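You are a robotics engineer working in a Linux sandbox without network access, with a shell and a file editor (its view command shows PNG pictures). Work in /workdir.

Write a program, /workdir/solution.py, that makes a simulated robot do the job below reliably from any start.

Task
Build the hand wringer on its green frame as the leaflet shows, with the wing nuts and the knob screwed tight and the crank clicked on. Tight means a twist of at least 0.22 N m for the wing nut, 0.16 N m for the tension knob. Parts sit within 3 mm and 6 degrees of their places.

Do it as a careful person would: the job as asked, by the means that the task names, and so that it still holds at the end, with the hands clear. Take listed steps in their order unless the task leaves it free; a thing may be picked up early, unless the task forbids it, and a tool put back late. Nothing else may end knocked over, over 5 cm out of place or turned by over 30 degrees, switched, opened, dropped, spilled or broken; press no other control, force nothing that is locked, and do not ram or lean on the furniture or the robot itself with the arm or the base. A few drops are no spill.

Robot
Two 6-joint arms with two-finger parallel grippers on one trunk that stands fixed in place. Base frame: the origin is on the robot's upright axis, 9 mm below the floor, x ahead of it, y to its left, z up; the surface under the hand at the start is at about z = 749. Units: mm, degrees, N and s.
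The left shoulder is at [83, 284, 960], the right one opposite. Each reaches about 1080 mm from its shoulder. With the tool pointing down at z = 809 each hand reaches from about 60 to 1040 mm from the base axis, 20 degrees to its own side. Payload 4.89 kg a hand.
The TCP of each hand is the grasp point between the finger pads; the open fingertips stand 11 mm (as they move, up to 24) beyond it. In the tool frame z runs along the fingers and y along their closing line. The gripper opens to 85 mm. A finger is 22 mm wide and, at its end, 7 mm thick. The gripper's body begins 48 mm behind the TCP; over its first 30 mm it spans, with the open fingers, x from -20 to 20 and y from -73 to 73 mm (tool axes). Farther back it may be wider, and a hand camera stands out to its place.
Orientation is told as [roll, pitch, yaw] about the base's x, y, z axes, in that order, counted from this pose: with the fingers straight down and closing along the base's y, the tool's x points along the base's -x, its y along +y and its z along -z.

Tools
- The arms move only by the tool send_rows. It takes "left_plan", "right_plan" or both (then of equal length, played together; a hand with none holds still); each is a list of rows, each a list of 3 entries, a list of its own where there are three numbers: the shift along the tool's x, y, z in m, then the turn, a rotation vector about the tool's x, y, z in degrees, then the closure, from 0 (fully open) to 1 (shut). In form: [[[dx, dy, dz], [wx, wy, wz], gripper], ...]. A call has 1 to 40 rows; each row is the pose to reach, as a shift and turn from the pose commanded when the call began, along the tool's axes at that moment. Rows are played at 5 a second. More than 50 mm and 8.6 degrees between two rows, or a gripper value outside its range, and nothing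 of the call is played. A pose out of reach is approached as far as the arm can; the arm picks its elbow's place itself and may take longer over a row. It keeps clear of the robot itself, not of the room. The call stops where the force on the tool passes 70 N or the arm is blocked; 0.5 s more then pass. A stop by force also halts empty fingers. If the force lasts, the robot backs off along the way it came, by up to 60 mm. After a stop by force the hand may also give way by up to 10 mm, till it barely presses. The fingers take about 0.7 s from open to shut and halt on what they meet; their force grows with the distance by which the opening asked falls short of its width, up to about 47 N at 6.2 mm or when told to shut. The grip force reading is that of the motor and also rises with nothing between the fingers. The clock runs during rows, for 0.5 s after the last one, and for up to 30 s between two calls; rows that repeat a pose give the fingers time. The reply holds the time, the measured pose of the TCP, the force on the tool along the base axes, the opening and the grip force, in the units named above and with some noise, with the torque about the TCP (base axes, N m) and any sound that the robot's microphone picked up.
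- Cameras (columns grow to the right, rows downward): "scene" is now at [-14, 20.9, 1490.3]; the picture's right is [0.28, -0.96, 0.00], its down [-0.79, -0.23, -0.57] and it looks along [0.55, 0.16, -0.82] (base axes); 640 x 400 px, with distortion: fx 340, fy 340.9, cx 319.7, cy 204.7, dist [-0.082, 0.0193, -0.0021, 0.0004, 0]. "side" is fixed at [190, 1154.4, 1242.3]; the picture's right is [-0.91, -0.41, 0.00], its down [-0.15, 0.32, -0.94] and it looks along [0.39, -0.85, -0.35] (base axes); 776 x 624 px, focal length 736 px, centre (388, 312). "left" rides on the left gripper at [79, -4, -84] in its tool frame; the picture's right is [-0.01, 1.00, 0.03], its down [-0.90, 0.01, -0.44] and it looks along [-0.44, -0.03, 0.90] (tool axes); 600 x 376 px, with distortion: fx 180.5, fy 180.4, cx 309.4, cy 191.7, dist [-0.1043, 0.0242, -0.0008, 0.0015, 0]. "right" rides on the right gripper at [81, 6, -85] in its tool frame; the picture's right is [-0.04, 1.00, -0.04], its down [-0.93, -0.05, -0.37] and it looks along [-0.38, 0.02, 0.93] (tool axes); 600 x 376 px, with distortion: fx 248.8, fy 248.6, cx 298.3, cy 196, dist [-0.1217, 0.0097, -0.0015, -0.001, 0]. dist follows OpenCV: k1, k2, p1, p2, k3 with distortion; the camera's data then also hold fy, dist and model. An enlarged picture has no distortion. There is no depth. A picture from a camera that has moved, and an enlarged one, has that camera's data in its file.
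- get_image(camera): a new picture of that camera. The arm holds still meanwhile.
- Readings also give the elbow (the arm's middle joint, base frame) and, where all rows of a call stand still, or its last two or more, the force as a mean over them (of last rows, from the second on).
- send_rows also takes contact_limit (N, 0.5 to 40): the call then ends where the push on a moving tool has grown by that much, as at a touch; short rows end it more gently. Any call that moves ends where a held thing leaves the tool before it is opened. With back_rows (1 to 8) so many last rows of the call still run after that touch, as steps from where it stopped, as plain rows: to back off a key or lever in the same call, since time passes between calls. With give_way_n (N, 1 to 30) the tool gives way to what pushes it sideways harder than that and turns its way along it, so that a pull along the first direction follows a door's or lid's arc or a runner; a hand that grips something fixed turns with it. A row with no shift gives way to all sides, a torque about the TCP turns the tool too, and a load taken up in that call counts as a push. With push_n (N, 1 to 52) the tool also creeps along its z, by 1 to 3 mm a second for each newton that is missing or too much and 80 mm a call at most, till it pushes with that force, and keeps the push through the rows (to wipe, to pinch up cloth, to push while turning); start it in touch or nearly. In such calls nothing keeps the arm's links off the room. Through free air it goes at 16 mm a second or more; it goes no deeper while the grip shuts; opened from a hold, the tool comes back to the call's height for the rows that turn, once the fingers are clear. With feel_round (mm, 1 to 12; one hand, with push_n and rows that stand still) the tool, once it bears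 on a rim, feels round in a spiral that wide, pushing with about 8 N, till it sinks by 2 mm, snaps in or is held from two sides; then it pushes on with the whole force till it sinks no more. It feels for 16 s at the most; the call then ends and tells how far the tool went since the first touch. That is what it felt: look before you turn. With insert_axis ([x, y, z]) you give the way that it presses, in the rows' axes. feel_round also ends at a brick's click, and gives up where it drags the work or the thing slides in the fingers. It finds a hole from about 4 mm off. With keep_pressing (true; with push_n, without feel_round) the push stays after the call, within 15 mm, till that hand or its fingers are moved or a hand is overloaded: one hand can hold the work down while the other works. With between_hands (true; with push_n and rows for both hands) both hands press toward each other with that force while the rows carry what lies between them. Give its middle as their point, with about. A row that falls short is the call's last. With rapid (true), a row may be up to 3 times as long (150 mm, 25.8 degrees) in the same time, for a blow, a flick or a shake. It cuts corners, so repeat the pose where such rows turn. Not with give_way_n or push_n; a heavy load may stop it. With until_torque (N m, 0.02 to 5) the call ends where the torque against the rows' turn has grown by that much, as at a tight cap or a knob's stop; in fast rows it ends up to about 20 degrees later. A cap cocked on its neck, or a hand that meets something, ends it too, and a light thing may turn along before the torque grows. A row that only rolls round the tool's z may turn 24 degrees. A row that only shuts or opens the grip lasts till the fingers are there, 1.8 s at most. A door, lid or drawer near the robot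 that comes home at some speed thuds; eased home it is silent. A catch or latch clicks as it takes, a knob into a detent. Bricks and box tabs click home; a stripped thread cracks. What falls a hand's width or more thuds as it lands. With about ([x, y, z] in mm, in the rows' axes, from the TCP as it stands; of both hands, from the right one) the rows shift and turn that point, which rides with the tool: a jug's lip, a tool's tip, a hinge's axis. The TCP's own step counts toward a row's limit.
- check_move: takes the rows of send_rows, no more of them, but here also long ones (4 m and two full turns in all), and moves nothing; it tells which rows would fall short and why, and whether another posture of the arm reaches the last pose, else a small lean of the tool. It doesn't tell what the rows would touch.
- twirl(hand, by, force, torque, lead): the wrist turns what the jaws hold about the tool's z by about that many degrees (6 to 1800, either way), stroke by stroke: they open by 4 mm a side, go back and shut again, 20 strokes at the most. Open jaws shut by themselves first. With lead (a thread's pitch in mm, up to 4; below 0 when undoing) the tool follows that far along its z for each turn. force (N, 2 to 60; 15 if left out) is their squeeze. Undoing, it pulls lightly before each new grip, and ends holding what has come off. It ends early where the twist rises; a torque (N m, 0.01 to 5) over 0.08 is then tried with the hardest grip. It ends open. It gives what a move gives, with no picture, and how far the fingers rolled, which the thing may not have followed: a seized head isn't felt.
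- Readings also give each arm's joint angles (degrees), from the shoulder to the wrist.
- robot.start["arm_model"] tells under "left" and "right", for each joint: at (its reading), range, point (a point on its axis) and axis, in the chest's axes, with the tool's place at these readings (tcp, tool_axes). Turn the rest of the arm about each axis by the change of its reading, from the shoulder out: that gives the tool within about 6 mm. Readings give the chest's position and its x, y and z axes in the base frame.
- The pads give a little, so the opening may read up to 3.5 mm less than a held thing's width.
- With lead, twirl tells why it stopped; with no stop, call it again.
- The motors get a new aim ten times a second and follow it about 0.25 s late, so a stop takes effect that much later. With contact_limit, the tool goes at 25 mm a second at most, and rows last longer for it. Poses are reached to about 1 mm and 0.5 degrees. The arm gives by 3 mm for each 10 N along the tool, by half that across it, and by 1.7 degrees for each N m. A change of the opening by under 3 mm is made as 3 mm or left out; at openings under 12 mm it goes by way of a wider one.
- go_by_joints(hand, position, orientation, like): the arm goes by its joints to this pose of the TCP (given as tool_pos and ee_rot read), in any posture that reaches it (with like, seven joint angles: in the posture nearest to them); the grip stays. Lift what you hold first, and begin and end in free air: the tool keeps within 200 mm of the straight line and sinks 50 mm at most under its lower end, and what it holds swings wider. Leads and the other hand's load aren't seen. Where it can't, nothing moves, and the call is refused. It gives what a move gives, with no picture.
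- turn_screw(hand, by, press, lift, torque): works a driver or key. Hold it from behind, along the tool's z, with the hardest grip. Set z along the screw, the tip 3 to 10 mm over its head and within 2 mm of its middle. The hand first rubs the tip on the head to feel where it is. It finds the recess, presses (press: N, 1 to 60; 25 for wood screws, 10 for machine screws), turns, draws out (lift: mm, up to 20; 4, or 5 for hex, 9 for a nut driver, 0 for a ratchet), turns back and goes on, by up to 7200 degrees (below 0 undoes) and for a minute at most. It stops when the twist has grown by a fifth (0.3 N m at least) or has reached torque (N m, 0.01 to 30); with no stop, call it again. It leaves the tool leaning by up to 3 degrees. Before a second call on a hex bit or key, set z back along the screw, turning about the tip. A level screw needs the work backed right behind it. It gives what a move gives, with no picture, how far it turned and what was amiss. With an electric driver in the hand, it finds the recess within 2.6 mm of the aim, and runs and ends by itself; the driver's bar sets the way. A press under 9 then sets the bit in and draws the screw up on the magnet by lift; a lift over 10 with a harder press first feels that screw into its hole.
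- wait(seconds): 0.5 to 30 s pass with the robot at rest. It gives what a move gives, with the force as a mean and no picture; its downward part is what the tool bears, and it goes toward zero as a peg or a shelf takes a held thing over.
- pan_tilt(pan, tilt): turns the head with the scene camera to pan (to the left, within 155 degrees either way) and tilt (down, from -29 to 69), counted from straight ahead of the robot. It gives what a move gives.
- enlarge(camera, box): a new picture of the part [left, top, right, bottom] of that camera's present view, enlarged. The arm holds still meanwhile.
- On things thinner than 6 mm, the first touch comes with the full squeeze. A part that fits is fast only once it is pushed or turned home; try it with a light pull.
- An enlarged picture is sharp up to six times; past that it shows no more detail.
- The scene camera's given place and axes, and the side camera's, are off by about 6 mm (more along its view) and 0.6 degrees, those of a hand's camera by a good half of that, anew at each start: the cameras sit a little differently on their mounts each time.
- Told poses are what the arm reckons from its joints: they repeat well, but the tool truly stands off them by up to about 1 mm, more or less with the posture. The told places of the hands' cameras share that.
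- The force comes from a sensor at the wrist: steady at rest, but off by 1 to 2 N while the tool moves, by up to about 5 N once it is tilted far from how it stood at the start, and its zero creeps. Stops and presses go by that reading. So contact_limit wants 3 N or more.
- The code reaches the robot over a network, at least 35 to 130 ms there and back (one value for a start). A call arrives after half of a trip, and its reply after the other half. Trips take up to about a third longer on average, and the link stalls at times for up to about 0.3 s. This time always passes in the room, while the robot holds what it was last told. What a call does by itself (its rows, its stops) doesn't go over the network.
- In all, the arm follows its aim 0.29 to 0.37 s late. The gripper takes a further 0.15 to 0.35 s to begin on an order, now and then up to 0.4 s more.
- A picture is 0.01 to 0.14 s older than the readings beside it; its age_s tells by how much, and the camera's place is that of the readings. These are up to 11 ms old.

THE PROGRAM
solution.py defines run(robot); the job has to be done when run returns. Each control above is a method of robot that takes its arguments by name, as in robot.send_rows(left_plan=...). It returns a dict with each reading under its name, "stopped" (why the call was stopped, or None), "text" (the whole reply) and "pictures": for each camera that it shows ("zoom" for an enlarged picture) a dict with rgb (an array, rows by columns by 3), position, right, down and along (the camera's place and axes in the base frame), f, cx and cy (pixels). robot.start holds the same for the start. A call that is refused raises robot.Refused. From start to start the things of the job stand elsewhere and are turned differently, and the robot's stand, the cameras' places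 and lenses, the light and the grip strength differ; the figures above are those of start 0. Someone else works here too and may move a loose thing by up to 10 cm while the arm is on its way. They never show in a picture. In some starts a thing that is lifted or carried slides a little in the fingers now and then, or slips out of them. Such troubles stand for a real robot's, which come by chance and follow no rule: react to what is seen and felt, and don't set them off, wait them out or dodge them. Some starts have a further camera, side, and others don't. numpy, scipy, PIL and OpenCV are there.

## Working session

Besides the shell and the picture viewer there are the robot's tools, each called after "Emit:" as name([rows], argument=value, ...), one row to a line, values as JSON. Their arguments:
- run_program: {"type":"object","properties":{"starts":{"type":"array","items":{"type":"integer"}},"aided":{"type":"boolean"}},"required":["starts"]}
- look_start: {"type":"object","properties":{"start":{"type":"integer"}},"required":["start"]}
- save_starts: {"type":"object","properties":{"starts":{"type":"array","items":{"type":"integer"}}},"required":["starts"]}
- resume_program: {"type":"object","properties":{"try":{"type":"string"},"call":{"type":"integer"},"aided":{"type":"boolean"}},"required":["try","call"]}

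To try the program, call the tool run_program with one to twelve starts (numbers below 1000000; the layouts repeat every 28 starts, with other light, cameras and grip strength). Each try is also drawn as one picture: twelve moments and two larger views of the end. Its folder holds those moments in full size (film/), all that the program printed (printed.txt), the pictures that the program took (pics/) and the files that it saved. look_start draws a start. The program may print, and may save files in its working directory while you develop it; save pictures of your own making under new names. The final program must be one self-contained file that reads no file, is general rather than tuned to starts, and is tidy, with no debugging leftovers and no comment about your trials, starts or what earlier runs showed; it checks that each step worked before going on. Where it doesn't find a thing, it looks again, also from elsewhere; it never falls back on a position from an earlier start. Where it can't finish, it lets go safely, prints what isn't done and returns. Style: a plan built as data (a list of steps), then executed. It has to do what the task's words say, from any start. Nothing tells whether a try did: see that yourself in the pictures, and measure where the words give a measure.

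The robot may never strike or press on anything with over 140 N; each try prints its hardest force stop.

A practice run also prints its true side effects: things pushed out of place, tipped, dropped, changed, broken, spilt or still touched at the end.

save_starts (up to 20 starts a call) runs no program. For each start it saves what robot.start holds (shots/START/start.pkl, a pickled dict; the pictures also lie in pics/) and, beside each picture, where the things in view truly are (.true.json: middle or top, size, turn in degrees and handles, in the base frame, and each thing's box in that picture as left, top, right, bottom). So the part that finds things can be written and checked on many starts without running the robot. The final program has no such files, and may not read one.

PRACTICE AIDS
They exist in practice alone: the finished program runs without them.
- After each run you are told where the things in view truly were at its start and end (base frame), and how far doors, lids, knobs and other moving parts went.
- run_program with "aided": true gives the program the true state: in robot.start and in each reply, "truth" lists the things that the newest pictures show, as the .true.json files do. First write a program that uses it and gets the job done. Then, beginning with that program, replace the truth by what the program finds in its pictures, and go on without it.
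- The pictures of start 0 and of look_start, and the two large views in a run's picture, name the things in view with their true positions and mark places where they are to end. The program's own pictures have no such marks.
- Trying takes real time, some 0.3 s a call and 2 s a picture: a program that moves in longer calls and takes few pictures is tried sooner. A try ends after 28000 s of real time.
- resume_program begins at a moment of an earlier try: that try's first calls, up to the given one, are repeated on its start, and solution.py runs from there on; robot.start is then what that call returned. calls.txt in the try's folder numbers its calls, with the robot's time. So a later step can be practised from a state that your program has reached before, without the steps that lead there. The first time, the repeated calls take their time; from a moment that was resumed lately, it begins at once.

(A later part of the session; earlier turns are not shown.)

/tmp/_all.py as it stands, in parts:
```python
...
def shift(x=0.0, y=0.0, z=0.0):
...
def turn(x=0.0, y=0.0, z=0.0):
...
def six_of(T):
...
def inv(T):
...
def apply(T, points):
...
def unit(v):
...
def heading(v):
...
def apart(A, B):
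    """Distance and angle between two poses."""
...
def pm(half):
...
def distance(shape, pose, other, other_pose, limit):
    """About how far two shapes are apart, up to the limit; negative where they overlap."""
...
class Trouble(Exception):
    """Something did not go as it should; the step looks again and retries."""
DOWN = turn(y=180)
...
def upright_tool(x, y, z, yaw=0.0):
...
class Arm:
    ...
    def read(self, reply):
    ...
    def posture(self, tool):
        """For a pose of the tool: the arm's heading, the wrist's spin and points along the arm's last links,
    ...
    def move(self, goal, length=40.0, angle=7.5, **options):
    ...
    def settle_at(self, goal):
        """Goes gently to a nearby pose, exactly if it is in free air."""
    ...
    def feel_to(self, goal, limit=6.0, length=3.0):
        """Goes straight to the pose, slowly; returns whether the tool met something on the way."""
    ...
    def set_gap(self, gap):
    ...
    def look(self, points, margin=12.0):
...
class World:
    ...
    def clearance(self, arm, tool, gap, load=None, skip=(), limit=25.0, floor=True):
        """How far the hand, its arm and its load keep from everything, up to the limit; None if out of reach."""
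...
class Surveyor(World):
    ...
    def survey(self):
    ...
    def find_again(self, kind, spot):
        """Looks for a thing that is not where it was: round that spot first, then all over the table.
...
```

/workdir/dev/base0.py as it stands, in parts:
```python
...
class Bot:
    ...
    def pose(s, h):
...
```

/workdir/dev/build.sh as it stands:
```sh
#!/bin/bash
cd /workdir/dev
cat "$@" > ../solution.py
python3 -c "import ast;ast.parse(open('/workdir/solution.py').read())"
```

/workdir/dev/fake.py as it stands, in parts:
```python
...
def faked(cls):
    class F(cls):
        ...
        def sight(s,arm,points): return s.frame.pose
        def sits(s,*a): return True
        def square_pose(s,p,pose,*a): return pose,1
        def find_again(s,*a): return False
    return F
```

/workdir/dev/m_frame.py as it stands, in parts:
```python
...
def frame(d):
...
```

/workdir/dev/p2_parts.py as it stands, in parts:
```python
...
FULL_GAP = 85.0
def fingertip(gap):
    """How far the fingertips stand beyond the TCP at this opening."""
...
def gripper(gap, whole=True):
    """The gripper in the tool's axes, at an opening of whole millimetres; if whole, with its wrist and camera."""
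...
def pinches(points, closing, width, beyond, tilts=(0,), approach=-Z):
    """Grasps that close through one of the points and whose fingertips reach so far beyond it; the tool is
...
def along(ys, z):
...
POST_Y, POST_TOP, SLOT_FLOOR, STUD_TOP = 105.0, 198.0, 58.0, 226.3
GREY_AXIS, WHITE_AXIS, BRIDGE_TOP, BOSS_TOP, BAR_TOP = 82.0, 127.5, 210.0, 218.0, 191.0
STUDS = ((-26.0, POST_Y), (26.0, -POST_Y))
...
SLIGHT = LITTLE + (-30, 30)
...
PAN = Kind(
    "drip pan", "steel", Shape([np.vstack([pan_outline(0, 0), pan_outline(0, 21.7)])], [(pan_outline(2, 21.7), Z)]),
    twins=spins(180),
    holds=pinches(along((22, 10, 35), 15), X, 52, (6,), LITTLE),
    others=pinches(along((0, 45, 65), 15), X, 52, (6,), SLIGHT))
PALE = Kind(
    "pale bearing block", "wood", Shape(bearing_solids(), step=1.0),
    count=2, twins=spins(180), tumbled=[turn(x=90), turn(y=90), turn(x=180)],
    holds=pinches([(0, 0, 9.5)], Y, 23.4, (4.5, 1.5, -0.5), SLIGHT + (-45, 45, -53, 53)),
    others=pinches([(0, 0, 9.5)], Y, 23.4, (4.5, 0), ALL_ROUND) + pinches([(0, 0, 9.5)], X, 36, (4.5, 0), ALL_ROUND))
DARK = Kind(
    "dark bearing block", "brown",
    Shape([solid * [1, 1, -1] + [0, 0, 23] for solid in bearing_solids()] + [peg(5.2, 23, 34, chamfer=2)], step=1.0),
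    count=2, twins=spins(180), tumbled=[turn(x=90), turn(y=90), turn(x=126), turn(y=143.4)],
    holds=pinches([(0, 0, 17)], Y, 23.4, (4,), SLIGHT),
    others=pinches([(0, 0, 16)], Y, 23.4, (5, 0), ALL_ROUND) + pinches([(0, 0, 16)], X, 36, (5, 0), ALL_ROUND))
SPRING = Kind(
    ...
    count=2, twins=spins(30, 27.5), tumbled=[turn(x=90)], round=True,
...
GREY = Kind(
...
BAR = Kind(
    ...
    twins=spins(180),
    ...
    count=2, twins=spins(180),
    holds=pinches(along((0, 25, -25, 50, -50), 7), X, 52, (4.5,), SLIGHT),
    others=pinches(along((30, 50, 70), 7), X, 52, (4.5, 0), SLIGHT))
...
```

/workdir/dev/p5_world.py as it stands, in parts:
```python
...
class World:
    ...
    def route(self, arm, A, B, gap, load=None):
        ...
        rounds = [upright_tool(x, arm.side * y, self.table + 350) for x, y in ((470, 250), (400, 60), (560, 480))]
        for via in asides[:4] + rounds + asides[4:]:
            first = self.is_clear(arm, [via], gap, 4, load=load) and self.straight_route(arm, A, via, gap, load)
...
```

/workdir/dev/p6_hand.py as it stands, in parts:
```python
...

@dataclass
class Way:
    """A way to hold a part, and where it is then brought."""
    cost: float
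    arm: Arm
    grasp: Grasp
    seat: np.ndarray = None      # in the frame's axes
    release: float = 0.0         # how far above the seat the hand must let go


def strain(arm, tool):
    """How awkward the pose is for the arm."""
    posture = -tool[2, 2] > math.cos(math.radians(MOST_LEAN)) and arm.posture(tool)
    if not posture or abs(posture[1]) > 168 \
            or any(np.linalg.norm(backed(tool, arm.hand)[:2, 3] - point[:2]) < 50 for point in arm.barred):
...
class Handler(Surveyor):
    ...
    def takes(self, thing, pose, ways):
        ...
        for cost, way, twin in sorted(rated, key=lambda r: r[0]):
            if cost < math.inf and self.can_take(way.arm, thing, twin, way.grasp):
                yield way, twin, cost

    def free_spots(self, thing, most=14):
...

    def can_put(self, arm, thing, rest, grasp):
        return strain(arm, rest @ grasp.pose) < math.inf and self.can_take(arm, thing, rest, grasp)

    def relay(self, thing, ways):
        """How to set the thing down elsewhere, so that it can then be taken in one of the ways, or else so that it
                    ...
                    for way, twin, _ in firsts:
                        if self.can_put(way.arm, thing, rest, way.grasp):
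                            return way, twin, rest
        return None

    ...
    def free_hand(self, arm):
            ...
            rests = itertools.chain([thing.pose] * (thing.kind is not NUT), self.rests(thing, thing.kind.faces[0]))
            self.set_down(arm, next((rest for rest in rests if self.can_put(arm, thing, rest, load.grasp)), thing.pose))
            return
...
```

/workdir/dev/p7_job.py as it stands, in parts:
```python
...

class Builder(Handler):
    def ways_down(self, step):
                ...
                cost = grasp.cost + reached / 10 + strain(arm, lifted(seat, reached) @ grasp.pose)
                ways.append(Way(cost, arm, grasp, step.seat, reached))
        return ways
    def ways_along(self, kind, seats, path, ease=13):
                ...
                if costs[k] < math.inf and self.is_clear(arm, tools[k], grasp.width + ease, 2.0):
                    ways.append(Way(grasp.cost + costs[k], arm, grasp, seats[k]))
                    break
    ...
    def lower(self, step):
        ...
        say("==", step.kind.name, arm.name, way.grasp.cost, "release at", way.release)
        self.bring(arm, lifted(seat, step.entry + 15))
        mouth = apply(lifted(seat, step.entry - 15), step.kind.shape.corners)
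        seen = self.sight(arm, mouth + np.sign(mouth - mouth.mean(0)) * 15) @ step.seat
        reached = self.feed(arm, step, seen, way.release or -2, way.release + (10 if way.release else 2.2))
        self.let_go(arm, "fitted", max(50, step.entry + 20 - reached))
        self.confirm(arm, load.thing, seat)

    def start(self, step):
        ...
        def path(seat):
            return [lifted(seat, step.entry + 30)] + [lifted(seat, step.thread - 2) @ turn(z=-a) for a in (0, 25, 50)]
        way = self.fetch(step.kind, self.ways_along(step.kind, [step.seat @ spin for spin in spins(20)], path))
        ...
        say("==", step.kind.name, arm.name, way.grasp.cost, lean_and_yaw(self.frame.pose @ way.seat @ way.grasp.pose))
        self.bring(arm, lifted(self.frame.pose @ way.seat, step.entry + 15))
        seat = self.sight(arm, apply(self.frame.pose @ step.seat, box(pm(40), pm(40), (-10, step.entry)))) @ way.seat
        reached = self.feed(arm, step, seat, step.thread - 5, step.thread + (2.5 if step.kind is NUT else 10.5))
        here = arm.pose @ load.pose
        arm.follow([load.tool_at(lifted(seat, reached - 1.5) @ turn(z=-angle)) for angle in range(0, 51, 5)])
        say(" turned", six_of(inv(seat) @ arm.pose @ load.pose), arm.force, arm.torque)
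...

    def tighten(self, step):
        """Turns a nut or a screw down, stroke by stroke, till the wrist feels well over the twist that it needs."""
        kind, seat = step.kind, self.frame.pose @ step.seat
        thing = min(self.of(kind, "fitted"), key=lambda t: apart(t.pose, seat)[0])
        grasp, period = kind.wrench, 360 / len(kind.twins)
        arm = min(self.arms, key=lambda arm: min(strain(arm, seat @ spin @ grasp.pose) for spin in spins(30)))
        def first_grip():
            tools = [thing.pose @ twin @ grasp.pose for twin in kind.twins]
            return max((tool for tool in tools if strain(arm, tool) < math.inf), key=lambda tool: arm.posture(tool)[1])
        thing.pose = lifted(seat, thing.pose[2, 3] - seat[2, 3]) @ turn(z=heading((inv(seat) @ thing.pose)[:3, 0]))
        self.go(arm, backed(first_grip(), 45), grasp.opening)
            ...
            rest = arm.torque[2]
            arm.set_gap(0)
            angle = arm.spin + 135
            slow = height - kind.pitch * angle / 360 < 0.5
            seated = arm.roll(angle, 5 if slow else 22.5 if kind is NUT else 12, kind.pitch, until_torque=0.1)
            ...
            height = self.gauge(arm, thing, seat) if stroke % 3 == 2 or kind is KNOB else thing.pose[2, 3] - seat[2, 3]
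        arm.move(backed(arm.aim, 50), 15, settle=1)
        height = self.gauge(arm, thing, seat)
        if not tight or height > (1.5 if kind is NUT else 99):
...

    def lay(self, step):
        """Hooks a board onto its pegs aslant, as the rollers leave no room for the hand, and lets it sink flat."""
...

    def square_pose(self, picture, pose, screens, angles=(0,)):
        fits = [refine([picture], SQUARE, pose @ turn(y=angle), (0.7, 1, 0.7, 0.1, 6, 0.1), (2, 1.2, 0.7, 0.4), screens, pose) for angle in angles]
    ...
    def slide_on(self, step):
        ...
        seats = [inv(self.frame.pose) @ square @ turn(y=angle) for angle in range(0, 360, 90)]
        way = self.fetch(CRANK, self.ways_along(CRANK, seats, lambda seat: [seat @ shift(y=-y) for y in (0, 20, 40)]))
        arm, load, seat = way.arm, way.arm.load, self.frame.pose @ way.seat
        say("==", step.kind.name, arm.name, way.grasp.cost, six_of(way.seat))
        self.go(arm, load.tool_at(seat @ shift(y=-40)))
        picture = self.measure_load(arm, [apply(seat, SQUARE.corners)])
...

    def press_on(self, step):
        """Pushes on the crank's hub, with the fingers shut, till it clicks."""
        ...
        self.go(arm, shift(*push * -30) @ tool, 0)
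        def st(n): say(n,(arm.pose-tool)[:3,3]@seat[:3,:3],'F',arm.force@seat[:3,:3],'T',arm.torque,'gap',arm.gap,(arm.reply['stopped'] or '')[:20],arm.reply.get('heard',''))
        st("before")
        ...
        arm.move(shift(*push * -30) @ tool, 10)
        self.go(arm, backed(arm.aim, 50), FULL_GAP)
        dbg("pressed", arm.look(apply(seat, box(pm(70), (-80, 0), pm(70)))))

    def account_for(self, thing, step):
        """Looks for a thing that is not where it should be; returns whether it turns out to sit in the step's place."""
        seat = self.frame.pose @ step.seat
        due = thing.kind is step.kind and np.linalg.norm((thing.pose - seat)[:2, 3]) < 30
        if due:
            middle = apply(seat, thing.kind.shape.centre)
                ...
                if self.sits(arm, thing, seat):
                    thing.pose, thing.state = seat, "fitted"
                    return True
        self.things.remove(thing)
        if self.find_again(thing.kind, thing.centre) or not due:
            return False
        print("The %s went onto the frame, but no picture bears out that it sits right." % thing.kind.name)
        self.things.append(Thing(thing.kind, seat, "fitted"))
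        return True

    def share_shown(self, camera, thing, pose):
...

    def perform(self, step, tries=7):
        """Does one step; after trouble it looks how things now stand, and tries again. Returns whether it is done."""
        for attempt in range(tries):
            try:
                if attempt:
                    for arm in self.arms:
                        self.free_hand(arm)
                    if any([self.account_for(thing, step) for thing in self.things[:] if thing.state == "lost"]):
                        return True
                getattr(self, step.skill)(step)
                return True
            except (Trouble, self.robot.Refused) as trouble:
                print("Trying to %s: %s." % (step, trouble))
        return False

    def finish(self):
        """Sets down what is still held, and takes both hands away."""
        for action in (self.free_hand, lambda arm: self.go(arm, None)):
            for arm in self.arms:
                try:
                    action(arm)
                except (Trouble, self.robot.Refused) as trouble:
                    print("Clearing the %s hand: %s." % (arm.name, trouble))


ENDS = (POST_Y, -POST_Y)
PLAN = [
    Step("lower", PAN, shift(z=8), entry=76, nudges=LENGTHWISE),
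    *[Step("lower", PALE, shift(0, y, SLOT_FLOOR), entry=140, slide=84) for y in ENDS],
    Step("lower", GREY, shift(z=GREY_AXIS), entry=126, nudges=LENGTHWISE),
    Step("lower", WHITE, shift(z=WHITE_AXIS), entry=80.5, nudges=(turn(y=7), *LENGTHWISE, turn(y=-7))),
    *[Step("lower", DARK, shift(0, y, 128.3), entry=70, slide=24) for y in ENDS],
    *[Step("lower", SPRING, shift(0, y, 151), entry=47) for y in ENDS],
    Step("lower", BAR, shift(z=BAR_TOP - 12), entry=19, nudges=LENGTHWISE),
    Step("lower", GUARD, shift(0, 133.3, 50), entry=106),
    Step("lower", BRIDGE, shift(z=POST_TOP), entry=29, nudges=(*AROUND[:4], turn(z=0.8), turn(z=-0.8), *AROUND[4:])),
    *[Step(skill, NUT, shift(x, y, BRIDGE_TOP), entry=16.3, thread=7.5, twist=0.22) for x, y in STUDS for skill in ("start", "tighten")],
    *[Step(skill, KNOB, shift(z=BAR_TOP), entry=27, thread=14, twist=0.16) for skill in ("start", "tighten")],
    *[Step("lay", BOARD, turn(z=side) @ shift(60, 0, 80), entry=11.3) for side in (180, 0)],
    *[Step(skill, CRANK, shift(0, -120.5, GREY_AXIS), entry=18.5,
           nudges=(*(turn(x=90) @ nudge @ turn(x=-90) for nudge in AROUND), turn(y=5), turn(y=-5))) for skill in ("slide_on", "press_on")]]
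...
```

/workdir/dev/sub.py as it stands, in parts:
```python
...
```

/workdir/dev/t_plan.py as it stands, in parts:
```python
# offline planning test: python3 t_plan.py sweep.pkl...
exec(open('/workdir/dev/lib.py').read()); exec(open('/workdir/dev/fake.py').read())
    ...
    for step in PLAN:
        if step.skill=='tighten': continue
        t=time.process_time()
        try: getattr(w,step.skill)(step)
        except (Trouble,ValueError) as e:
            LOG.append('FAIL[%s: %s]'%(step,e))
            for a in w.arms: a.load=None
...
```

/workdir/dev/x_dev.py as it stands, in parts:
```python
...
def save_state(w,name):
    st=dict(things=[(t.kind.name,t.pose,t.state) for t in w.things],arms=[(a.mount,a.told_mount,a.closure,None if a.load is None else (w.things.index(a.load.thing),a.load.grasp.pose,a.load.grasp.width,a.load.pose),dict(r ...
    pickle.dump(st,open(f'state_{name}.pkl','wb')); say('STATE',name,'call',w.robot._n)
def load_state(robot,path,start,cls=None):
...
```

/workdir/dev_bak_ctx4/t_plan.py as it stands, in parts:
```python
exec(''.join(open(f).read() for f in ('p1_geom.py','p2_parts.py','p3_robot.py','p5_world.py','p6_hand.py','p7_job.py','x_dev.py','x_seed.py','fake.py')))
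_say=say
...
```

```bash
cd /workdir/dev; cat > /tmp/e.py <<'E'
from sub import *
sub('p5_world.py',"for via in asides[:4] + rounds + asides[4:]:","for via in [backed(A, 60), backed(B, 60)] + asides[:4] + rounds + asides[4:]:")
sub('p6_hand.py',"""                        if self.can_put(way.arm, thing, rest, way.grasp):
                            return way, twin, rest
""","""                        if self.can_put(way.arm, thing, rest, way.grasp, lifted(tool_for(kind, twin, way.grasp), 45)):
                            return way, twin, rest
""")
cut('p6_hand.py',"    def can_put(","    def relay(",'''    def can_put(self, arm, thing, rest, grasp, tool):
        """Whether the thing, held with this grasp, can be brought to rest from this pose of the tool."""
        return (strain(arm, rest @ grasp.pose) < math.inf and self.can_take(arm, thing, rest, grasp) and self.route(
            arm, tool, lifted(rest, 25) @ grasp.pose, grasp.width, Load(thing, grasp, inv(grasp.pose))) is not None)

''')
sub('p6_hand.py',"if self.can_put(arm, thing, rest, load.grasp)), thing.pose))","if self.can_put(arm, thing, rest, load.grasp, arm.aim)), thing.pose))")

cut('p7_job.py',"@dataclass\nclass Step:","class Builder",'''@dataclass
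class Step:
    kind: Kind
    seat: np.ndarray          # the part's place, in the frame's axes
    entry: float              # how far from its place it comes to its guides
    put: str = "lower"        # the skill that puts it on
    secure: str = None        # the skill that then makes it fast
    slide: float = 0.0        # how far it may be left to slide down its guides
    nudges: tuple = AROUND    # what to try where it catches on the way
    thread: float = 0.0       # how far above its place its thread begins
    twist: float = 0.0        # with which it is tight, N m


''')
sub('p7_job.py',"""        self.let_go(arm, "fitted", max(50, step.entry + 20 - reached))
        self.confirm(arm, load.thing, seat)
""","""        self.let_go(arm, "fitted", max(50, step.entry + 20 - reached))
        self.confirm(arm, load.thing, seat)
""")
sub('p7_job.py',"        here = arm.pose @ load.pose\n","")
sub('p7_job.py',"""    def tighten(self, step):""","""    def tighten(self, step, thing):""")
sub('p7_job.py',"""        thing = min(self.of(kind, "fitted"), key=lambda t: apart(t.pose, seat)[0])
""","")
sub('p7_job.py',"""            tools = [thing.pose @ twin @ grasp.pose for twin in kind.twins]
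            return max((tool for tool in tools if strain(arm, tool) < math.inf), key=lambda tool: arm.posture(tool)[1])
""","""            tools = [tool for tool in (thing.pose @ twin @ grasp.pose for twin in kind.twins) if strain(arm, tool) < math.inf]
            if not tools:
                raise Trouble("no hand gets over the " + kind.name)
            return max(tools, key=lambda tool: arm.posture(tool)[1])
""")
cut('p7_job.py',"    def lay(self, step):","    def square_pose(",'''    def hook_on(self, step):
        """Hooks a board onto its pegs aslant, as the rollers leave no room for the hand, and lets it sink flat."""
        def path(seat):
            return lifted(seat, -3), lifted(seat, 8), lifted(seat, 8) @ shift(z=40)
        hooked = [lifted(step.seat, step.entry) @ turn(y=slant) for slant in range(18, 30, 2)]
        way = self.fetch(step.kind, self.ways_along(step.kind, hooked, path, 6))
        arm, load = way.arm, way.arm.load
        say("==", step.kind.name, arm.name, way.grasp.cost, round(math.degrees(math.acos(way.seat[2, 2]))))
        self.bring(arm, path(self.frame.pose @ way.seat)[2])
        seat = self.sight(arm, apply(self.frame.pose @ step.seat, step.kind.shape.corners)) @ way.seat
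        arm.feel_to(load.tool_at(lifted(seat, 8)), 6, 5)
        arm.settle_at(load.tool_at(lifted(seat, 4)))
        touched = arm.feel_to(load.tool_at(lifted(seat, -5)), 4, 1)
        say(" touch", touched, (arm.pose @ load.pose - seat)[:3, 3] @ self.frame.pose[:3, :3], six_of(inv(seat) @ arm.pose @ load.pose)[3:], arm.force, arm.torque)
        dbg("hooked", arm.look(apply(seat, BOARD.shape.corners)))
        self.let_go(arm, "fitted", 70, 6)
        load.thing.pose = self.frame.pose @ step.seat
        self.sits(arm, load.thing, load.thing.pose)

    def prod(self, thing, spots, push):
        """Brings a hand's shut fingertips 30 mm before one of the spots on the thing; returns the arm and the tool's pose there."""
        turns = [turn(*unit(np.cross(-Z, push) + 0.001 * turn(z=way)[:3, 0]) * lean) @ turn(z=spin) @ DOWN if push[2] else
                 turn(*push * way) @ turn(*np.cross(-Z, push) * lean) @ turn(z=spin) @ DOWN
                 for way in ((0, 45, 90, 135, 180, 225, 270, 315) if push[2] else (0, -25, 25))
                 for lean in ((15, 30, 45) if push[2] else (35, 45, 52)) for spin in heading(self.frame.pose[:3, 0]) + np.array((90, -90))]
        tools = [(arm, shift(*spot) @ T @ shift(z=-fingertip(0))) for arm in self.arms for spot in spots for T in turns]
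        for arm, tool in sorted(tools, key=lambda choice: strain(*choice)):
            if strain(arm, tool) < math.inf and self.is_clear(arm, [tool], 0, 3, skip=[thing]) \\
                    and self.is_clear(arm, [shift(*push * -way) @ tool for way in (18, 30)], 0, 2):
                self.go(arm, shift(*push * -30) @ tool, 0)
                return arm, tool
        raise Trouble("no hand gets at the " + thing.kind.name)

    def press_down(self, step, thing):
        """Presses a board flat onto its brackets."""
        seat = self.frame.pose @ step.seat
        arm, tool = self.prod(thing, apply(seat, [(-8, 0, 14), (-8, 30, 14), (-8, -30, 14)]), -Z)
        arm.feel_to(lifted(tool, -5), 8, 2)
        say(" pressed", apply(inv(seat) @ arm.pose, gripper(0).corners)[:, 2].min() - 12, arm.force, lean_and_yaw(tool))
        arm.move(lifted(tool, 30), 10)
        self.go(arm, backed(arm.aim, 70), 40)
        self.confirm(arm, thing, seat)

''')
cut('p7_job.py',"    def press_on(self, step):","        def st(n): say(n,(arm.pose-tool)",'''    def press_on(self, step, thing):
        """Pushes on the crank's hub till it clicks."""
        seat = self.frame.pose @ step.seat
        push = seat[:3, 1]
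        arm, tool = self.prod(thing, apply(seat, [(0, -31, 0)]), push * [1, 1, 0])
''')
sub('p7_job.py',"""        seat = self.frame.pose @ step.seat
        due = thing.kind is step.kind and np.linalg.norm((thing.pose - seat)[:2, 3]) < 30
""","""        due = self.is_at(thing, step)
        seat = thing.pose if step.secure else self.frame.pose @ step.seat
""")
sub('p7_job.py',"""    def account_for(self, thing, step):
        \"\"\"Looks for a thing that is not where it should be; returns whether it turns out to sit in the step's place.\"\"\"
""","""    def is_at(self, thing, step):
        return thing.kind is step.kind and np.linalg.norm((thing.pose - self.frame.pose @ step.seat)[:3, 3] * [1, 1, 0.2]) < 30 \\
            and thing.pose[2, 3] > self.table + step.seat[2, 3] - 25

    def account_for(self, thing, step):
        \"\"\"Looks for a thing that is not where it should be: in the step's place if it was near there, then on the table.\"\"\"
""")
sub('p7_job.py',"""                    thing.pose, thing.state = seat, "fitted"
                    return True
        self.things.remove(thing)
        if self.find_again(thing.kind, thing.centre) or not due:
            return False
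        print("The %s went onto the frame, but no picture bears out that it sits right." % thing.kind.name)
        self.things.append(Thing(thing.kind, seat, "fitted"))
        return True
""","""                    thing.pose, thing.state = seat, "fitted"
                    return
        self.things.remove(thing)
        if not self.find_again(thing.kind, thing.centre) and due:
            print("The %s went onto the frame, but no picture bears out that it sits right." % thing.kind.name)
            self.things.append(Thing(thing.kind, seat, "fitted"))
""")
cut('p7_job.py',"    def perform(self, step, tries=7):",None,'''    def perform(self, step, tries=7):
        """Does one step; after trouble it looks how things now stand, and tries again. Returns whether it is done."""
        def placed():
            return [thing for thing in self.of(step.kind, "fitted") if self.is_at(thing, step)]
        for attempt in range(tries):
            try:
                for arm in self.arms if attempt else ():
                    self.free_hand(arm)
                for thing in [thing for thing in self.things if thing.state == "lost"]:
                    self.account_for(thing, step)
                if not placed():
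                    getattr(self, step.put)(step)
                for thing in placed() if step.secure else ():
                    getattr(self, step.secure)(step, thing)
                if placed():
                    return True
            except (Trouble, self.robot.Refused) as trouble:
                print("Fitting the %s: %s." % (step.kind.name, trouble))
        return False

    def finish(self):
        """Sets down what is still held, and takes both hands away."""
        for action in (self.free_hand, self.leave_load, lambda arm: self.go(arm, None)):
            for arm in self.arms:
                try:
                    action(arm)
                except (Trouble, self.robot.Refused) as trouble:
                    print("Clearing the %s hand: %s." % (arm.name, trouble))


ENDS = (POST_Y, -POST_Y)
PLAN = [
    Step(PAN, shift(z=8), entry=76, nudges=LENGTHWISE),
    *[Step(PALE, shift(0, y, SLOT_FLOOR), entry=140, slide=84) for y in ENDS],
    Step(GREY, shift(z=GREY_AXIS), entry=126, nudges=LENGTHWISE),
    Step(WHITE, shift(z=WHITE_AXIS), entry=80.5, nudges=(turn(y=7), *LENGTHWISE, turn(y=-7))),
    *[Step(DARK, shift(0, y, 128.3), entry=70, slide=24) for y in ENDS],
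    *[Step(SPRING, shift(0, y, 151), entry=47) for y in ENDS],
    Step(BAR, shift(z=BAR_TOP - 12), entry=19, nudges=LENGTHWISE),
    Step(GUARD, shift(0, 133.3, 50), entry=106),
    Step(BRIDGE, shift(z=POST_TOP), entry=29, nudges=(*AROUND[:4], turn(z=0.8), turn(z=-0.8), *AROUND[4:])),
    *[Step(NUT, shift(x, y, BRIDGE_TOP), entry=16.3, put="start", secure="tighten", thread=7.5, twist=0.22) for x, y in STUDS],
    Step(KNOB, shift(z=BAR_TOP), entry=27, put="start", secure="tighten", thread=14, twist=0.16),
    *[Step(BOARD, turn(z=side) @ shift(60, 0, 80), entry=11.3, put="hook_on", secure="press_down") for side in (180, 0)],
    Step(CRANK, shift(0, -120.5, GREY_AXIS), entry=18.5, put="slide_on", secure="press_on",
         nudges=(*(turn(x=90) @ nudge @ turn(x=-90) for nudge in AROUND), turn(y=5), turn(y=-5)))]


def run(robot):
    robot = Counted(robot)      # dev
    builder, steps = Builder(robot), list(PLAN)
    try:
        builder.survey()
        surveyed(builder)      # dev
        while steps and (builder.perform(steps[0], 7 if len(steps) > 4 else 2) or len(steps) < 7 and (builder.finish() or True)):
            say("DONE", steps[0].kind.name, robot._n, robot._clock, round(time.time() - T0), round(time.process_time()))
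            save_state(builder, len(steps))      # dev
            steps.pop(0)
    except (Trouble, robot.Refused) as trouble:
        print("Looking round: %s." % trouble)
    builder.finish()
    print("Not fitted: %s." % ", ".join(step.kind.name for step in steps) if steps else "The wringer is built.")
''')
open('p6_hand.py','a').write('''
    def leave_load(self, arm):
        """Lowers what the hand still holds till something bears it, and lets go."""
        if arm.load:
            arm.feel_to(lifted(arm.aim, self.table - arm.aim[2, 3]), 5, 5)
            self.let_go(arm, "lost")
''')
sub('t_plan.py',"""        if step.skill=='tighten': continue
""","")
sub('t_plan.py',"""        try: getattr(w,step.skill)(step)
        except (Trouble,ValueError) as e:
            LOG.append('FAIL[%s: %s]'%(step,e))""","""        try:
            getattr(w,step.put)(step)
            if step.secure and step.secure!='tighten': getattr(w,step.secure)(step,[t for t in w.of(step.kind,'fitted') if w.is_at(t,step)][0])
        except (Trouble,ValueError,IndexError) as e:
            LOG.append('FAIL[%s: %s]'%(step.kind.name,e))""")
sub('x_dev.py',"; say('STATE',name,'call',w.robot._n)","")
E
PYTHONPATH=. python3 /tmp/e.py; python3 t_plan.py ../runs/029_start{29,0}/state_cal.pkl & python3 t_plan.py ../runs/029_start30/state_cal.pkl ../runs/019_start121/sweep.pkl; wait
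```

```text
029_start30 [] drip:l0 pale:l0@74 pale:l1@68 grey:l0 white:l0 dark:l0@14 (Rr) dark:l0@12 coil:l0 coil:r1 press:l0 gear:l0 top:l0 wing:r4 wing:l5 tensi:l3 feed:r0/22 feed:r1/22 FAIL[feed board: no clear way for the right arm] crank:r2 | 27 2145
019_start121 ['gear guard', 'top bridge', 'crank', 'feed board', 'feed board', 'pressure bar', 'grey roller', 'white roller', 'drip pan', 'tension knob', 'wooden stand', 'dark bearing block', 'dark bearing block', 'wing nut', 'wing nut', 'pale bearing block', 'pale bearing block', 'coil spring', 'coil spring'] FAIL[drip pan: no drip pan is in sight] FAIL[pale bearing block: no pale bearing block is in sight] FAIL[pale bearing block: no pale bearing block is in sight] FAIL[grey roller: no grey roller is in sight] FAIL[white roller: no white roller is in sight] FAIL[dark bearing block: no dark bearing block is in sight] FAIL[dark bearing block: no dark bearing block is in sight] FAIL[coil spring: no coil spring is in sight] FAIL[coil spring: no coil spring is in sight] FAIL[pressure bar: no pressure bar is in sight] FAIL[gear guard: no gear guard is in sight] FAIL[top bridge: no top bridge is in sight] FAIL[wing nut: no wing nut is in sight] FAIL[wing nut: no wing nut is in sight] FAIL[tension knob: no tension knob is in sight] FAIL[feed board: no feed board is in sight] FAIL[feed board: no feed board is in sight] FAIL[crank: list index out of range] | 8 0
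029_start29 [] drip:r0 pale:r5@16 pale:l2@66 grey:l0 white:l0 dark:l0@14 dark:r2@16 coil:l0 coil:r0 press:r0 gear:l0 top:l0 wing:r5 wing:r4 tensi:r2 feed:l0/22 FAIL[feed board: there is no room to take the feed board] crank:r2 | 22 2056
029_start0 [] drip:l0 pale:l1@68 pale:r5@18 grey:l0 white:l0 dark:l0@14 dark:r0@12 coil:l0 coil:l0 press:l0 gear:l0 top:l0 wing:r4 wing:r4 tensi:r2 feed:r0/22 feed:l0/22 crank:r2 | 25 2200
```

```bash
cd /workdir/dev; grep -n "dump" t_see2.py; ls /tmp/*.pkl /workdir/*.pkl /workdir/worlds 2>/dev/null | head -30; cat > t_x.py <<'E'
exec(open('/workdir/dev/t_plan.py').read().split("if __name__")[0])
def built(w,upto):
    for s in PLAN[:upto]:
        t=w.of(s.kind,'loose')[0]; t.pose=w.frame.pose@s.seat; t.state='fitted'
w=world('../runs/029_start29/state_cal.pkl'); built(w,len(PLAN)-2)
step=PLAN[-2]
def path(seat): return lifted(seat, -3), lifted(seat, 8), lifted(seat, 8) @ shift(z=40)
hooked = [lifted(step.seat, step.entry) @ turn(y=slant) for slant in range(18, 30, 2)]
ways=w.ways_along(BOARD,hooked,path,6)
for a in ways: print(a.arm.name,round(a.cost,1),a.grasp.pose[:3,3],a.grasp.pose[:3,2],a.grasp.pose[:3,0],round(math.degrees(math.acos(a.seat[2, 2]))),w.arm.posture if 0 else np.array(a.arm.posture(w.frame.pose@a.seat@a.grasp.pose)[:2]))
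for t in w.of(BOARD): print(six_of(t.pose),t.state)
t=w.of(BOARD,'loose')[0]; print(w.free_spots(t)); print(len(list(w.rests(t,BOARD.faces[0]))))
print(w.of(LEAFLET)[0].pose[:3,3])
E
python3 t_x.py
```

```text
/tmp/col.pkl
left 2.1 [ 0.    4.2  22.67] [ 0.   -0.26 -0.97] [ 0.    0.97 -0.26] 22 [ -9.61 -74.2 ]
left 2.5 [ 0.    4.2  22.67] [ 0.   -0.26 -0.97] [ 0.   -0.97  0.26] 22 [ -9.61 105.8 ]
left 3.5 [ 0.    8.11 21.05] [ 0.   -0.5  -0.87] [ 0.    0.87 -0.5 ] 24 [ -5.61 -76.76]
left 3.8 [ 0.    8.11 21.05] [ 0.   -0.5  -0.87] [ 0.   -0.87  0.5 ] 24 [ -5.61 103.24]
left 2.7 [ 0.   29.2  22.67] [ 0.   -0.26 -0.97] [ 0.    0.97 -0.26] 22 [ -8.01 -75.83]
left 3.0 [ 0.   29.2  22.67] [ 0.   -0.26 -0.97] [ 0.   -0.97  0.26] 22 [ -8.01 104.17]
left 4.0 [ 0.   33.11 21.05] [ 0.   -0.5  -0.87] [ 0.    0.87 -0.5 ] 24 [ -3.93 -78.68]
left 4.3 [ 0.   33.11 21.05] [ 0.   -0.5  -0.87] [ 0.   -0.87  0.5 ] 24 [ -3.93 101.32]
left 4.5 [  0.   -16.89  21.05] [ 0.   -0.5  -0.87] [ 0.    0.87 -0.5 ] 24 [ -7.25 -74.84]
left 4.8 [  0.   -16.89  21.05] [ 0.   -0.5  -0.87] [ 0.   -0.87  0.5 ] 24 [ -7.25 105.16]
left 3.7 [ 0.   54.2  22.67] [ 0.   -0.26 -0.97] [ 0.    0.97 -0.26] 22 [ -6.39 -77.47]
left 4.0 [ 0.   54.2  22.67] [ 0.   -0.26 -0.97] [ 0.   -0.97  0.26] 22 [ -6.39 102.53]
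left 5.4 [  0.   -41.89  21.05] [ 0.   -0.5  -0.87] [ 0.    0.87 -0.5 ] 24 [ -8.87 -72.94]
left 5.8 [  0.   -41.89  21.05] [ 0.   -0.5  -0.87] [ 0.   -0.87  0.5 ] 24 [ -8.87 107.06]
[ 688.12   52.25  811.69   -0.     -0.   -173.64] fitted
[ 819.77 -129.76  731.32   -0.     -0.03  155.58] loose
[array([ 809.63, -187.97]), array([ 809.63, -247.97]), array([549.63,  52.03]), array([ 789.63, -307.97]), array([569.63, -47.97]), array([ 729.63, -327.97]), array([549.63, 112.03]), array([549.63, 192.03]), array([ 829.63, -127.97]), array([ 769.63, -367.97]), array([589.63, 252.03]), array([749.63, 332.03]), array([ 769.63, -147.97]), array([ 589.63, -247.97])]
117
[ 935.06 -239.    734.02]
```

```bash
cd /workdir/dev; cat >> t_x.py <<'E'
choices = [Way(g.cost * 0.3, arm, g) for arm in w.arms for g in (*BOARD.holds, *BOARD.others)]
print(len(list(w.takes(t,t.pose,choices))), w.relay(t,ways))
for g in BOARD.holds[:10:2]+BOARD.holds[30:50:4]:
  for tw in BOARD.twins[:1]:
    T=t.pose@tw@g.pose; a=w.arms[1]
    print(g.pose[:3,3],round(strain(a,T),1),[ (o.kind.name,round(distance(gripper(65),T,o.kind.shape,o.pose,10),1)) for o in w.things if o is not t and distance(gripper(65),T,o.kind.shape,o.pose,10)<10],[w.clearance(a,backed(T,k),65,skip=[t],floor=False) for k in (0,70,160)])
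E
python3 t_x.py | tail -11
```

```text
36 None
[ 0.    0.   23.22] 0.6 [('grey roller', np.float64(9.0))] [np.float64(8.96415916626733), np.float64(21.233260043912026), 25.0]
[ 0.    4.2  22.67] 0.7 [] [np.float64(23.343583821733176), 25.0, 25.0]
[ 0.   -4.2  22.67] 0.7 [('grey roller', np.float64(0.5))] [np.float64(-14.37870367316404), np.float64(1.5170310871970543), np.float64(-7.743684489983323)]
[ 0.    8.11 21.05] 1.1 [] [25.0, 25.0, 25.0]
[ 0.   -8.11 21.05] 0.9 [('frame', np.float64(-4.5)), ('grey roller', np.float64(1.6)), ('pale bearing block', np.float64(0.9))] [np.float64(-33.50895157355637), None, None]
[ 0.   50.   23.22] 0.6 [] [25.0, 25.0, 25.0]
[ 0.   45.8  22.67] 0.7 [] [np.float64(15.557860739335808), np.float64(20.57678853598705), np.float64(18.327443384689456)]
[ 0.   41.89 21.05] 0.9 [('top bridge', np.float64(9.3)), ('grey roller', np.float64(9.8))] [np.float64(-29.73686129049718), np.float64(-5.411039664510362), None]
[  0.   -45.8   22.67] 0.7 [('frame', np.float64(3.3)), ('grey roller', np.float64(0.6)), ('pale bearing block', np.float64(3.7))] [np.float64(0.5575357498775659), np.float64(10.754197438663184), 25.0]
[  0.   -41.89  21.05] 1.0 [('frame', np.float64(3.0)), ('grey roller', np.float64(1.6))] [np.float64(1.645530441322009), np.float64(16.915443923196108), 25.0]
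```

```bash
cd /workdir/dev; cat >> t_x.py <<'E'
print('----')
firsts=list(w.takes(t,t.pose,choices))
for yaw in (0,90):
    rest=shift(549,112,w.table)@turn(z=yaw)
    print([ (round(strain(a.arm,rest@a.grasp.pose),1),w.can_take(a.arm,t,rest,a.grasp)) for a in ways[:6]], [round(apply(rest@a.grasp.pose,gripper(52).corners)[:,2].min()-w.table,1) for a in ways[:6]])
E
python3 t_x.py | tail -2
```

```text
[(np.float64(1.0), False), (np.float64(1.2), False), (np.float64(1.3), False), (np.float64(1.5), False), (np.float64(1.0), False), (np.float64(1.2), False)] [np.float64(-0.2), np.float64(-0.2), np.float64(-2.4), np.float64(-2.4), np.float64(-0.2), np.float64(-0.2)]
[(np.float64(0.4), False), (np.float64(1.9), False), (np.float64(0.8), False), (np.float64(2.3), False), (np.float64(0.4), False), (np.float64(1.9), False)] [np.float64(-0.2), np.float64(-0.2), np.float64(-2.4), np.float64(-2.4), np.float64(-0.2), np.float64(-0.2)]
```

```bash
cd /workdir/dev; cat > /tmp/e.py <<'E'
from sub import *
sub('p2_parts.py',"holds=pinches(along((0, 25, -25, 50, -50), 7), X, 52, (4.5,), SLIGHT),","""holds=[grasp for depth, tilts in ((4.5, (0,)), (2.5, pm(15)), (0, pm(30)))
           for grasp in pinches(along((0, 25, -25, 50, -50), 7), X, 52, (depth,), tilts)],""")
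sub('p7_job.py',"""self.is_clear(arm, [shift(*push * -way) @ tool for way in (18, 30)], 0, 2):""","""self.is_clear(arm, [shift(*push * -way) @ backed(tool, back) for way, back in ((18, 0), (30, 0), (30, 25), (30, 50))], 0, 2):""")
sub('p7_job.py',"        self.go(arm, backed(arm.aim, 70), 40)\n","        arm.move(backed(arm.aim, 50), 15, settle=1)\n")
sub('p7_job.py',"        self.go(arm, backed(arm.aim, 50), FULL_GAP)\n","        arm.move(backed(arm.aim, 50), 15, settle=1)\n")
E
PYTHONPATH=. python3 /tmp/e.py; python3 t_plan.py ../runs/029_start29/state_cal.pkl & python3 t_plan.py ../runs/029_start30/state_cal.pkl; wait; ./build.sh $(cat PARTS) x_dev.py
```

```text
029_start29 [] drip:r0 pale:r5@16 pale:l2@66 grey:l0 white:l0 dark:l0@14 dark:r2@16 coil:l0 coil:r0 press:r0 gear:l0 top:l0 wing:r5 wing:r4 tensi:r2 feed:l0/22 (Rr) feed:l1/22 FAIL[feed board: no clear way for the left arm] crank:r2 | 25 2257
029_start30 [] drip:l0 pale:l0@74 pale:l1@68 grey:l0 white:l0 dark:l0@14 (Rr) dark:l0@12 coil:l0 coil:r1 press:l0 gear:l0 top:l0 wing:r4 wing:l5 tensi:l3 feed:r0/22 feed:r1/22 FAIL[feed board: no clear way for the right arm] crank:r2 | 28 2146
```

```bash
cd /workdir/dev; cat > /tmp/e.py <<'E'
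from sub import *
sub('p7_job.py',"                self.go(arm, shift(*push * -30) @ tool, 0)\n","                arm.set_gap(0)\n                self.go(arm, shift(*push * -30) @ tool)\n")
sub('fake.py',"        def sits(s,*a): return True\n","        def sits(s,*a): return True\n        def let_go(s,*a): s.robot.width=0; super().let_go(*a)\n")
E
PYTHONPATH=. python3 /tmp/e.py; python3 t_plan.py ../runs/029_start29/state_cal.pkl & python3 t_plan.py ../runs/029_start30/state_cal.pkl; wait; ./build.sh $(cat PARTS) x_dev.py
```

```text
029_start29 [] drip:r0 pale:r5@16 pale:l2@66 grey:l0 white:l0 dark:l0@14 dark:r2@16 coil:l0 coil:r0 press:r0 gear:l0 top:l0 wing:r5 wing:r4 tensi:r2 feed:l0/22 (Rr) feed:l1/22 FAIL[feed board: no clear way for the left arm] crank:r2 | 24 2260
029_start30 [] drip:l0 pale:l0@74 pale:l1@68 grey:l0 white:l0 dark:l0@14 (Rr) dark:l0@12 coil:l0 coil:r1 press:l0 gear:l0 top:l0 wing:r4 wing:l5 tensi:l3 feed:r0/22 feed:r1/22 FAIL[feed board: no clear way for the right arm] crank:r2 | 27 2146
```

```bash
cd /workdir/dev; cat > t_x.py <<'E'
exec(open('/workdir/dev/t_plan.py').read().split("if __name__")[0])
def built(w,upto):
    for s in PLAN[:upto]:
        t=w.of(s.kind,'loose')[0]; t.pose=w.frame.pose@s.seat; t.state='fitted'
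w=world('../runs/029_start30/state_cal.pkl'); built(w,len(PLAN)-2)
R=World.route
def route(s,arm,A,B,gap,load=None):
    r=R(s,arm,A,B,gap,load)
    if r is None:
        for T in (A,B): print(arm.name,(inv(w.frame.pose)@T)[:3,3],lean_and_yaw(T),arm.posture(T) and arm.posture(T)[:2],s.clearance(arm,T,gap,load),gap,load is not None)
    return r
World.route=route
for a in w.arms: w.go(a,None)
step=PLAN[-2]; w.hook_on(step); w.press_down(step,[t for t in w.of(step.kind,'fitted') if w.is_at(t,step)][0])
E
python3 t_x.py 2>&1 | tail -22
```

```text
right [ -55.8  -457.36   68.23] (array([ 0.01, -0.01,  0.  ]), -1.400625272803149) (6.574653686513142, -7.975280256838792) 25.0 52 True
right [ 83.68 -25.   157.92] (array([ 0.97, 21.98, -0.  ]), 87.46523684594622) (34.045390786474435, 55.46855438225109) 11.686204158338455 52 True
Traceback (most recent call last):
  File "/workdir/dev/t_x.py", line 14, in <module>
    step=PLAN[-2]; w.hook_on(step); w.press_down(step,[t for t in w.of(step.kind,'fitted') if w.is_at(t,step)][0])
                   ~~~~~~~~~^^^^^^
  File "/tmp/_all.py", line 1770, in hook_on
    self.bring(arm, path(self.frame.pose @ way.seat)[2])
    ~~~~~~~~~~^^^^^^^^^^^^^^^^^^^^^^^^^^^^^^^^^^^^^^^^^^
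  File "/tmp/_all.py", line 1516, in bring
    self.go(arm, load.tool_at(pose))
    ~~~~~~~^^^^^^^^^^^^^^^^^^^^^^^^^
  File "/tmp/_all.py", line 1149, in go
    raise Trouble("no clear way for the %s arm" % arm.name)
Trouble: no clear way for the right arm
```

```bash
cd /workdir/dev; cat > /tmp/e.py <<'E'
from sub import *
sub('p6_hand.py',"""    seat: np.ndarray = None      # in the frame's axes
""","""    goal: np.ndarray = None      # the pose to which the part is first carried
    seat: np.ndarray = None      # in the frame's axes
""")
sub('p6_hand.py',"""            if cost < math.inf and self.can_take(way.arm, thing, twin, way.grasp):
                yield way, twin, cost
""","""            if cost + way.cost < math.inf and self.can_take(way.arm, thing, twin, way.grasp):
                if way.goal is None or self.can_carry(way.arm, thing, way.goal, way.grasp, lifted(tool_for(thing.kind, twin, way.grasp), 45)):
                    yield way, twin, cost
                else:
                    way.cost = math.inf
""")
cut('p6_hand.py',"    def can_put(","    def relay(",'''    def can_carry(self, arm, thing, goal, grasp, tool):
        """Whether the thing, held with this grasp, can be carried to the goal from this pose of the tool."""
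        return self.route(arm, tool, goal @ grasp.pose, grasp.width, Load(thing, grasp, inv(grasp.pose))) is not None

    def can_put(self, arm, thing, rest, grasp, tool):
        return (strain(arm, rest @ grasp.pose) < math.inf and self.can_take(arm, thing, rest, grasp)
                and self.can_carry(arm, thing, lifted(rest, 25), grasp, tool))

''')
sub('p7_job.py',"ways.append(Way(cost, arm, grasp, step.seat, reached))","ways.append(Way(cost, arm, grasp, lifted(seat, step.entry + 15), step.seat, reached))")
sub('p7_job.py',"""                    ways.append(Way(grasp.cost + costs[k], arm, grasp, seats[k]))""","""                    ways.append(Way(grasp.cost + costs[k], arm, grasp, tools[k][0] @ inv(grasp.pose), seats[k]))""")
sub('p7_job.py',"        self.bring(arm, lifted(seat, step.entry + 15))\n","        self.bring(arm, way.goal)\n")
sub('p7_job.py',"return [lifted(seat, step.entry + 30)] + ","return [lifted(seat, step.entry + 15)] + ")
sub('p7_job.py',"        self.bring(arm, lifted(self.frame.pose @ way.seat, step.entry + 15))\n","        self.bring(arm, way.goal)\n")
sub('p7_job.py',"return lifted(seat, -3), lifted(seat, 8), lifted(seat, 8) @ shift(z=40)","return lifted(seat, 8) @ shift(z=40), lifted(seat, 8), lifted(seat, -3)")
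sub('p7_job.py',"self.bring(arm, path(self.frame.pose @ way.seat)[2])","self.bring(arm, way.goal)")
sub('p7_job.py',"for y in (0, 20, 40)]))","for y in (40, 20, 0)]))")
sub('p7_job.py',"self.go(arm, load.tool_at(seat @ shift(y=-40)))","self.bring(arm, way.goal)")
E
PYTHONPATH=. python3 /tmp/e.py; python3 t_plan.py ../runs/029_start29/state_cal.pkl & python3 t_plan.py ../runs/029_start30/state_cal.pkl; wait; sed -i 's/start30/start29/' t_x.py; python3 t_x.py 2>&1 | tail -12
```

```text
029_start30 [] drip:l0 pale:l0@74 pale:l1@68 grey:l0 white:l0 dark:l0@14 (Rr) dark:l0@12 coil:l0 coil:r1 press:l0 gear:l0 top:l0 wing:r4 wing:l5 tensi:l3 feed:r0/22 feed:r1/22 crank:r2 | 31 2335
029_start29 [] drip:r0 pale:r5@16 pale:l2@66 grey:l0 white:l0 dark:l0@14 dark:r2@16 coil:l0 coil:r0 press:r0 gear:l0 top:l0 wing:r5 wing:r4 tensi:r2 feed:l0/22 (Rr) feed:l2/22 cpu12 crank:r2 | 36 2377
left [-197.14   19.82   69.6 ] (array([-15.,  -0.,   0.]), -90.0) (-18.05980171228861, -71.3465181455807) 25.0 52 True
left [ 84.2    4.72 159.2 ] (array([-17.65,  19.65,   0.  ]), -80.70631445698943) (-9.300241618287506, -74.52144552588382) 11.686204158338512 52 True
left [-198.18   10.45   69.6 ] (array([15., -0.,  0.]), -90.0) (-29.835983490176663, -59.29934508975797) 25.0 52 True
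left [ 84.2    4.72 159.2 ] (array([-17.65,  19.65,   0.  ]), 99.29368554301058) (-9.300241618287506, 105.4785544741162) 11.686204158338512 52 True
left [-194.37   44.67   69.6 ] (array([-15.,  -0.,   0.]), -90.0) (-15.577467069925437, -73.90104212125013) 25.0 52 True
left [ 84.2   29.72 159.2 ] (array([-17.65,  19.65,   0.  ]), -80.70631445698943) (-7.726060796859701, -76.11929064710938) 11.686204158338512 52 True
left [-200.95  -14.4    69.6 ] (array([15., -0.,  0.]), -90.0) (-31.72882791936333, -57.375903668833644) 25.0 52 True
left [ 84.2   29.72 159.2 ] (array([-17.65,  19.65,   0.  ]), 99.29368554301058) (-7.726060796859701, 103.88070935289062) 11.686204158338512 52 True
left [-191.6    69.51   69.6 ] (array([-15.,  -0.,   0.]), -90.0) (-13.00571209804481, -76.55189332569807) 25.0 52 True
left [ 84.2   54.72 159.2 ] (array([-17.65,  19.65,   0.  ]), -80.70631445698943) (-6.1230316956504725, -77.73649491861966) 11.686204158338512 52 True
```

```bash
cd /workdir/dev; cat > /tmp/e.py <<'E'
from sub import *
sub('p5_world.py',"for via in [backed(A, 60), backed(B, 60)] + asides[:4] + rounds + asides[4:]:","""overs = [upright_tool(*T[:2, 3], self.table + 310, lean_and_yaw(T)[1]) for T in (A, B)]
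        for via in [backed(A, 60), backed(B, 60)] + overs + asides[:4] + rounds + asides[4:]:""")
E
PYTHONPATH=. python3 /tmp/e.py; python3 t_x.py 2>&1 | tail -12;  ./build.sh $(cat PARTS) x_dev.py; cp -r /workdir/dev /workdir/dev_bak_ctx6
```

```text
left [-197.14   19.82   69.6 ] (array([-15.,  -0.,   0.]), -90.0) (-18.05980171228861, -71.3465181455807) 25.0 52 True
left [ 84.2    4.72 159.2 ] (array([-17.65,  19.65,   0.  ]), -80.70631445698943) (-9.300241618287506, -74.52144552588382) 11.686204158338512 52 True
left [-198.18   10.45   69.6 ] (array([15., -0.,  0.]), -90.0) (-29.835983490176663, -59.29934508975797) 25.0 52 True
left [ 84.2    4.72 159.2 ] (array([-17.65,  19.65,   0.  ]), 99.29368554301058) (-9.300241618287506, 105.4785544741162) 11.686204158338512 52 True
```

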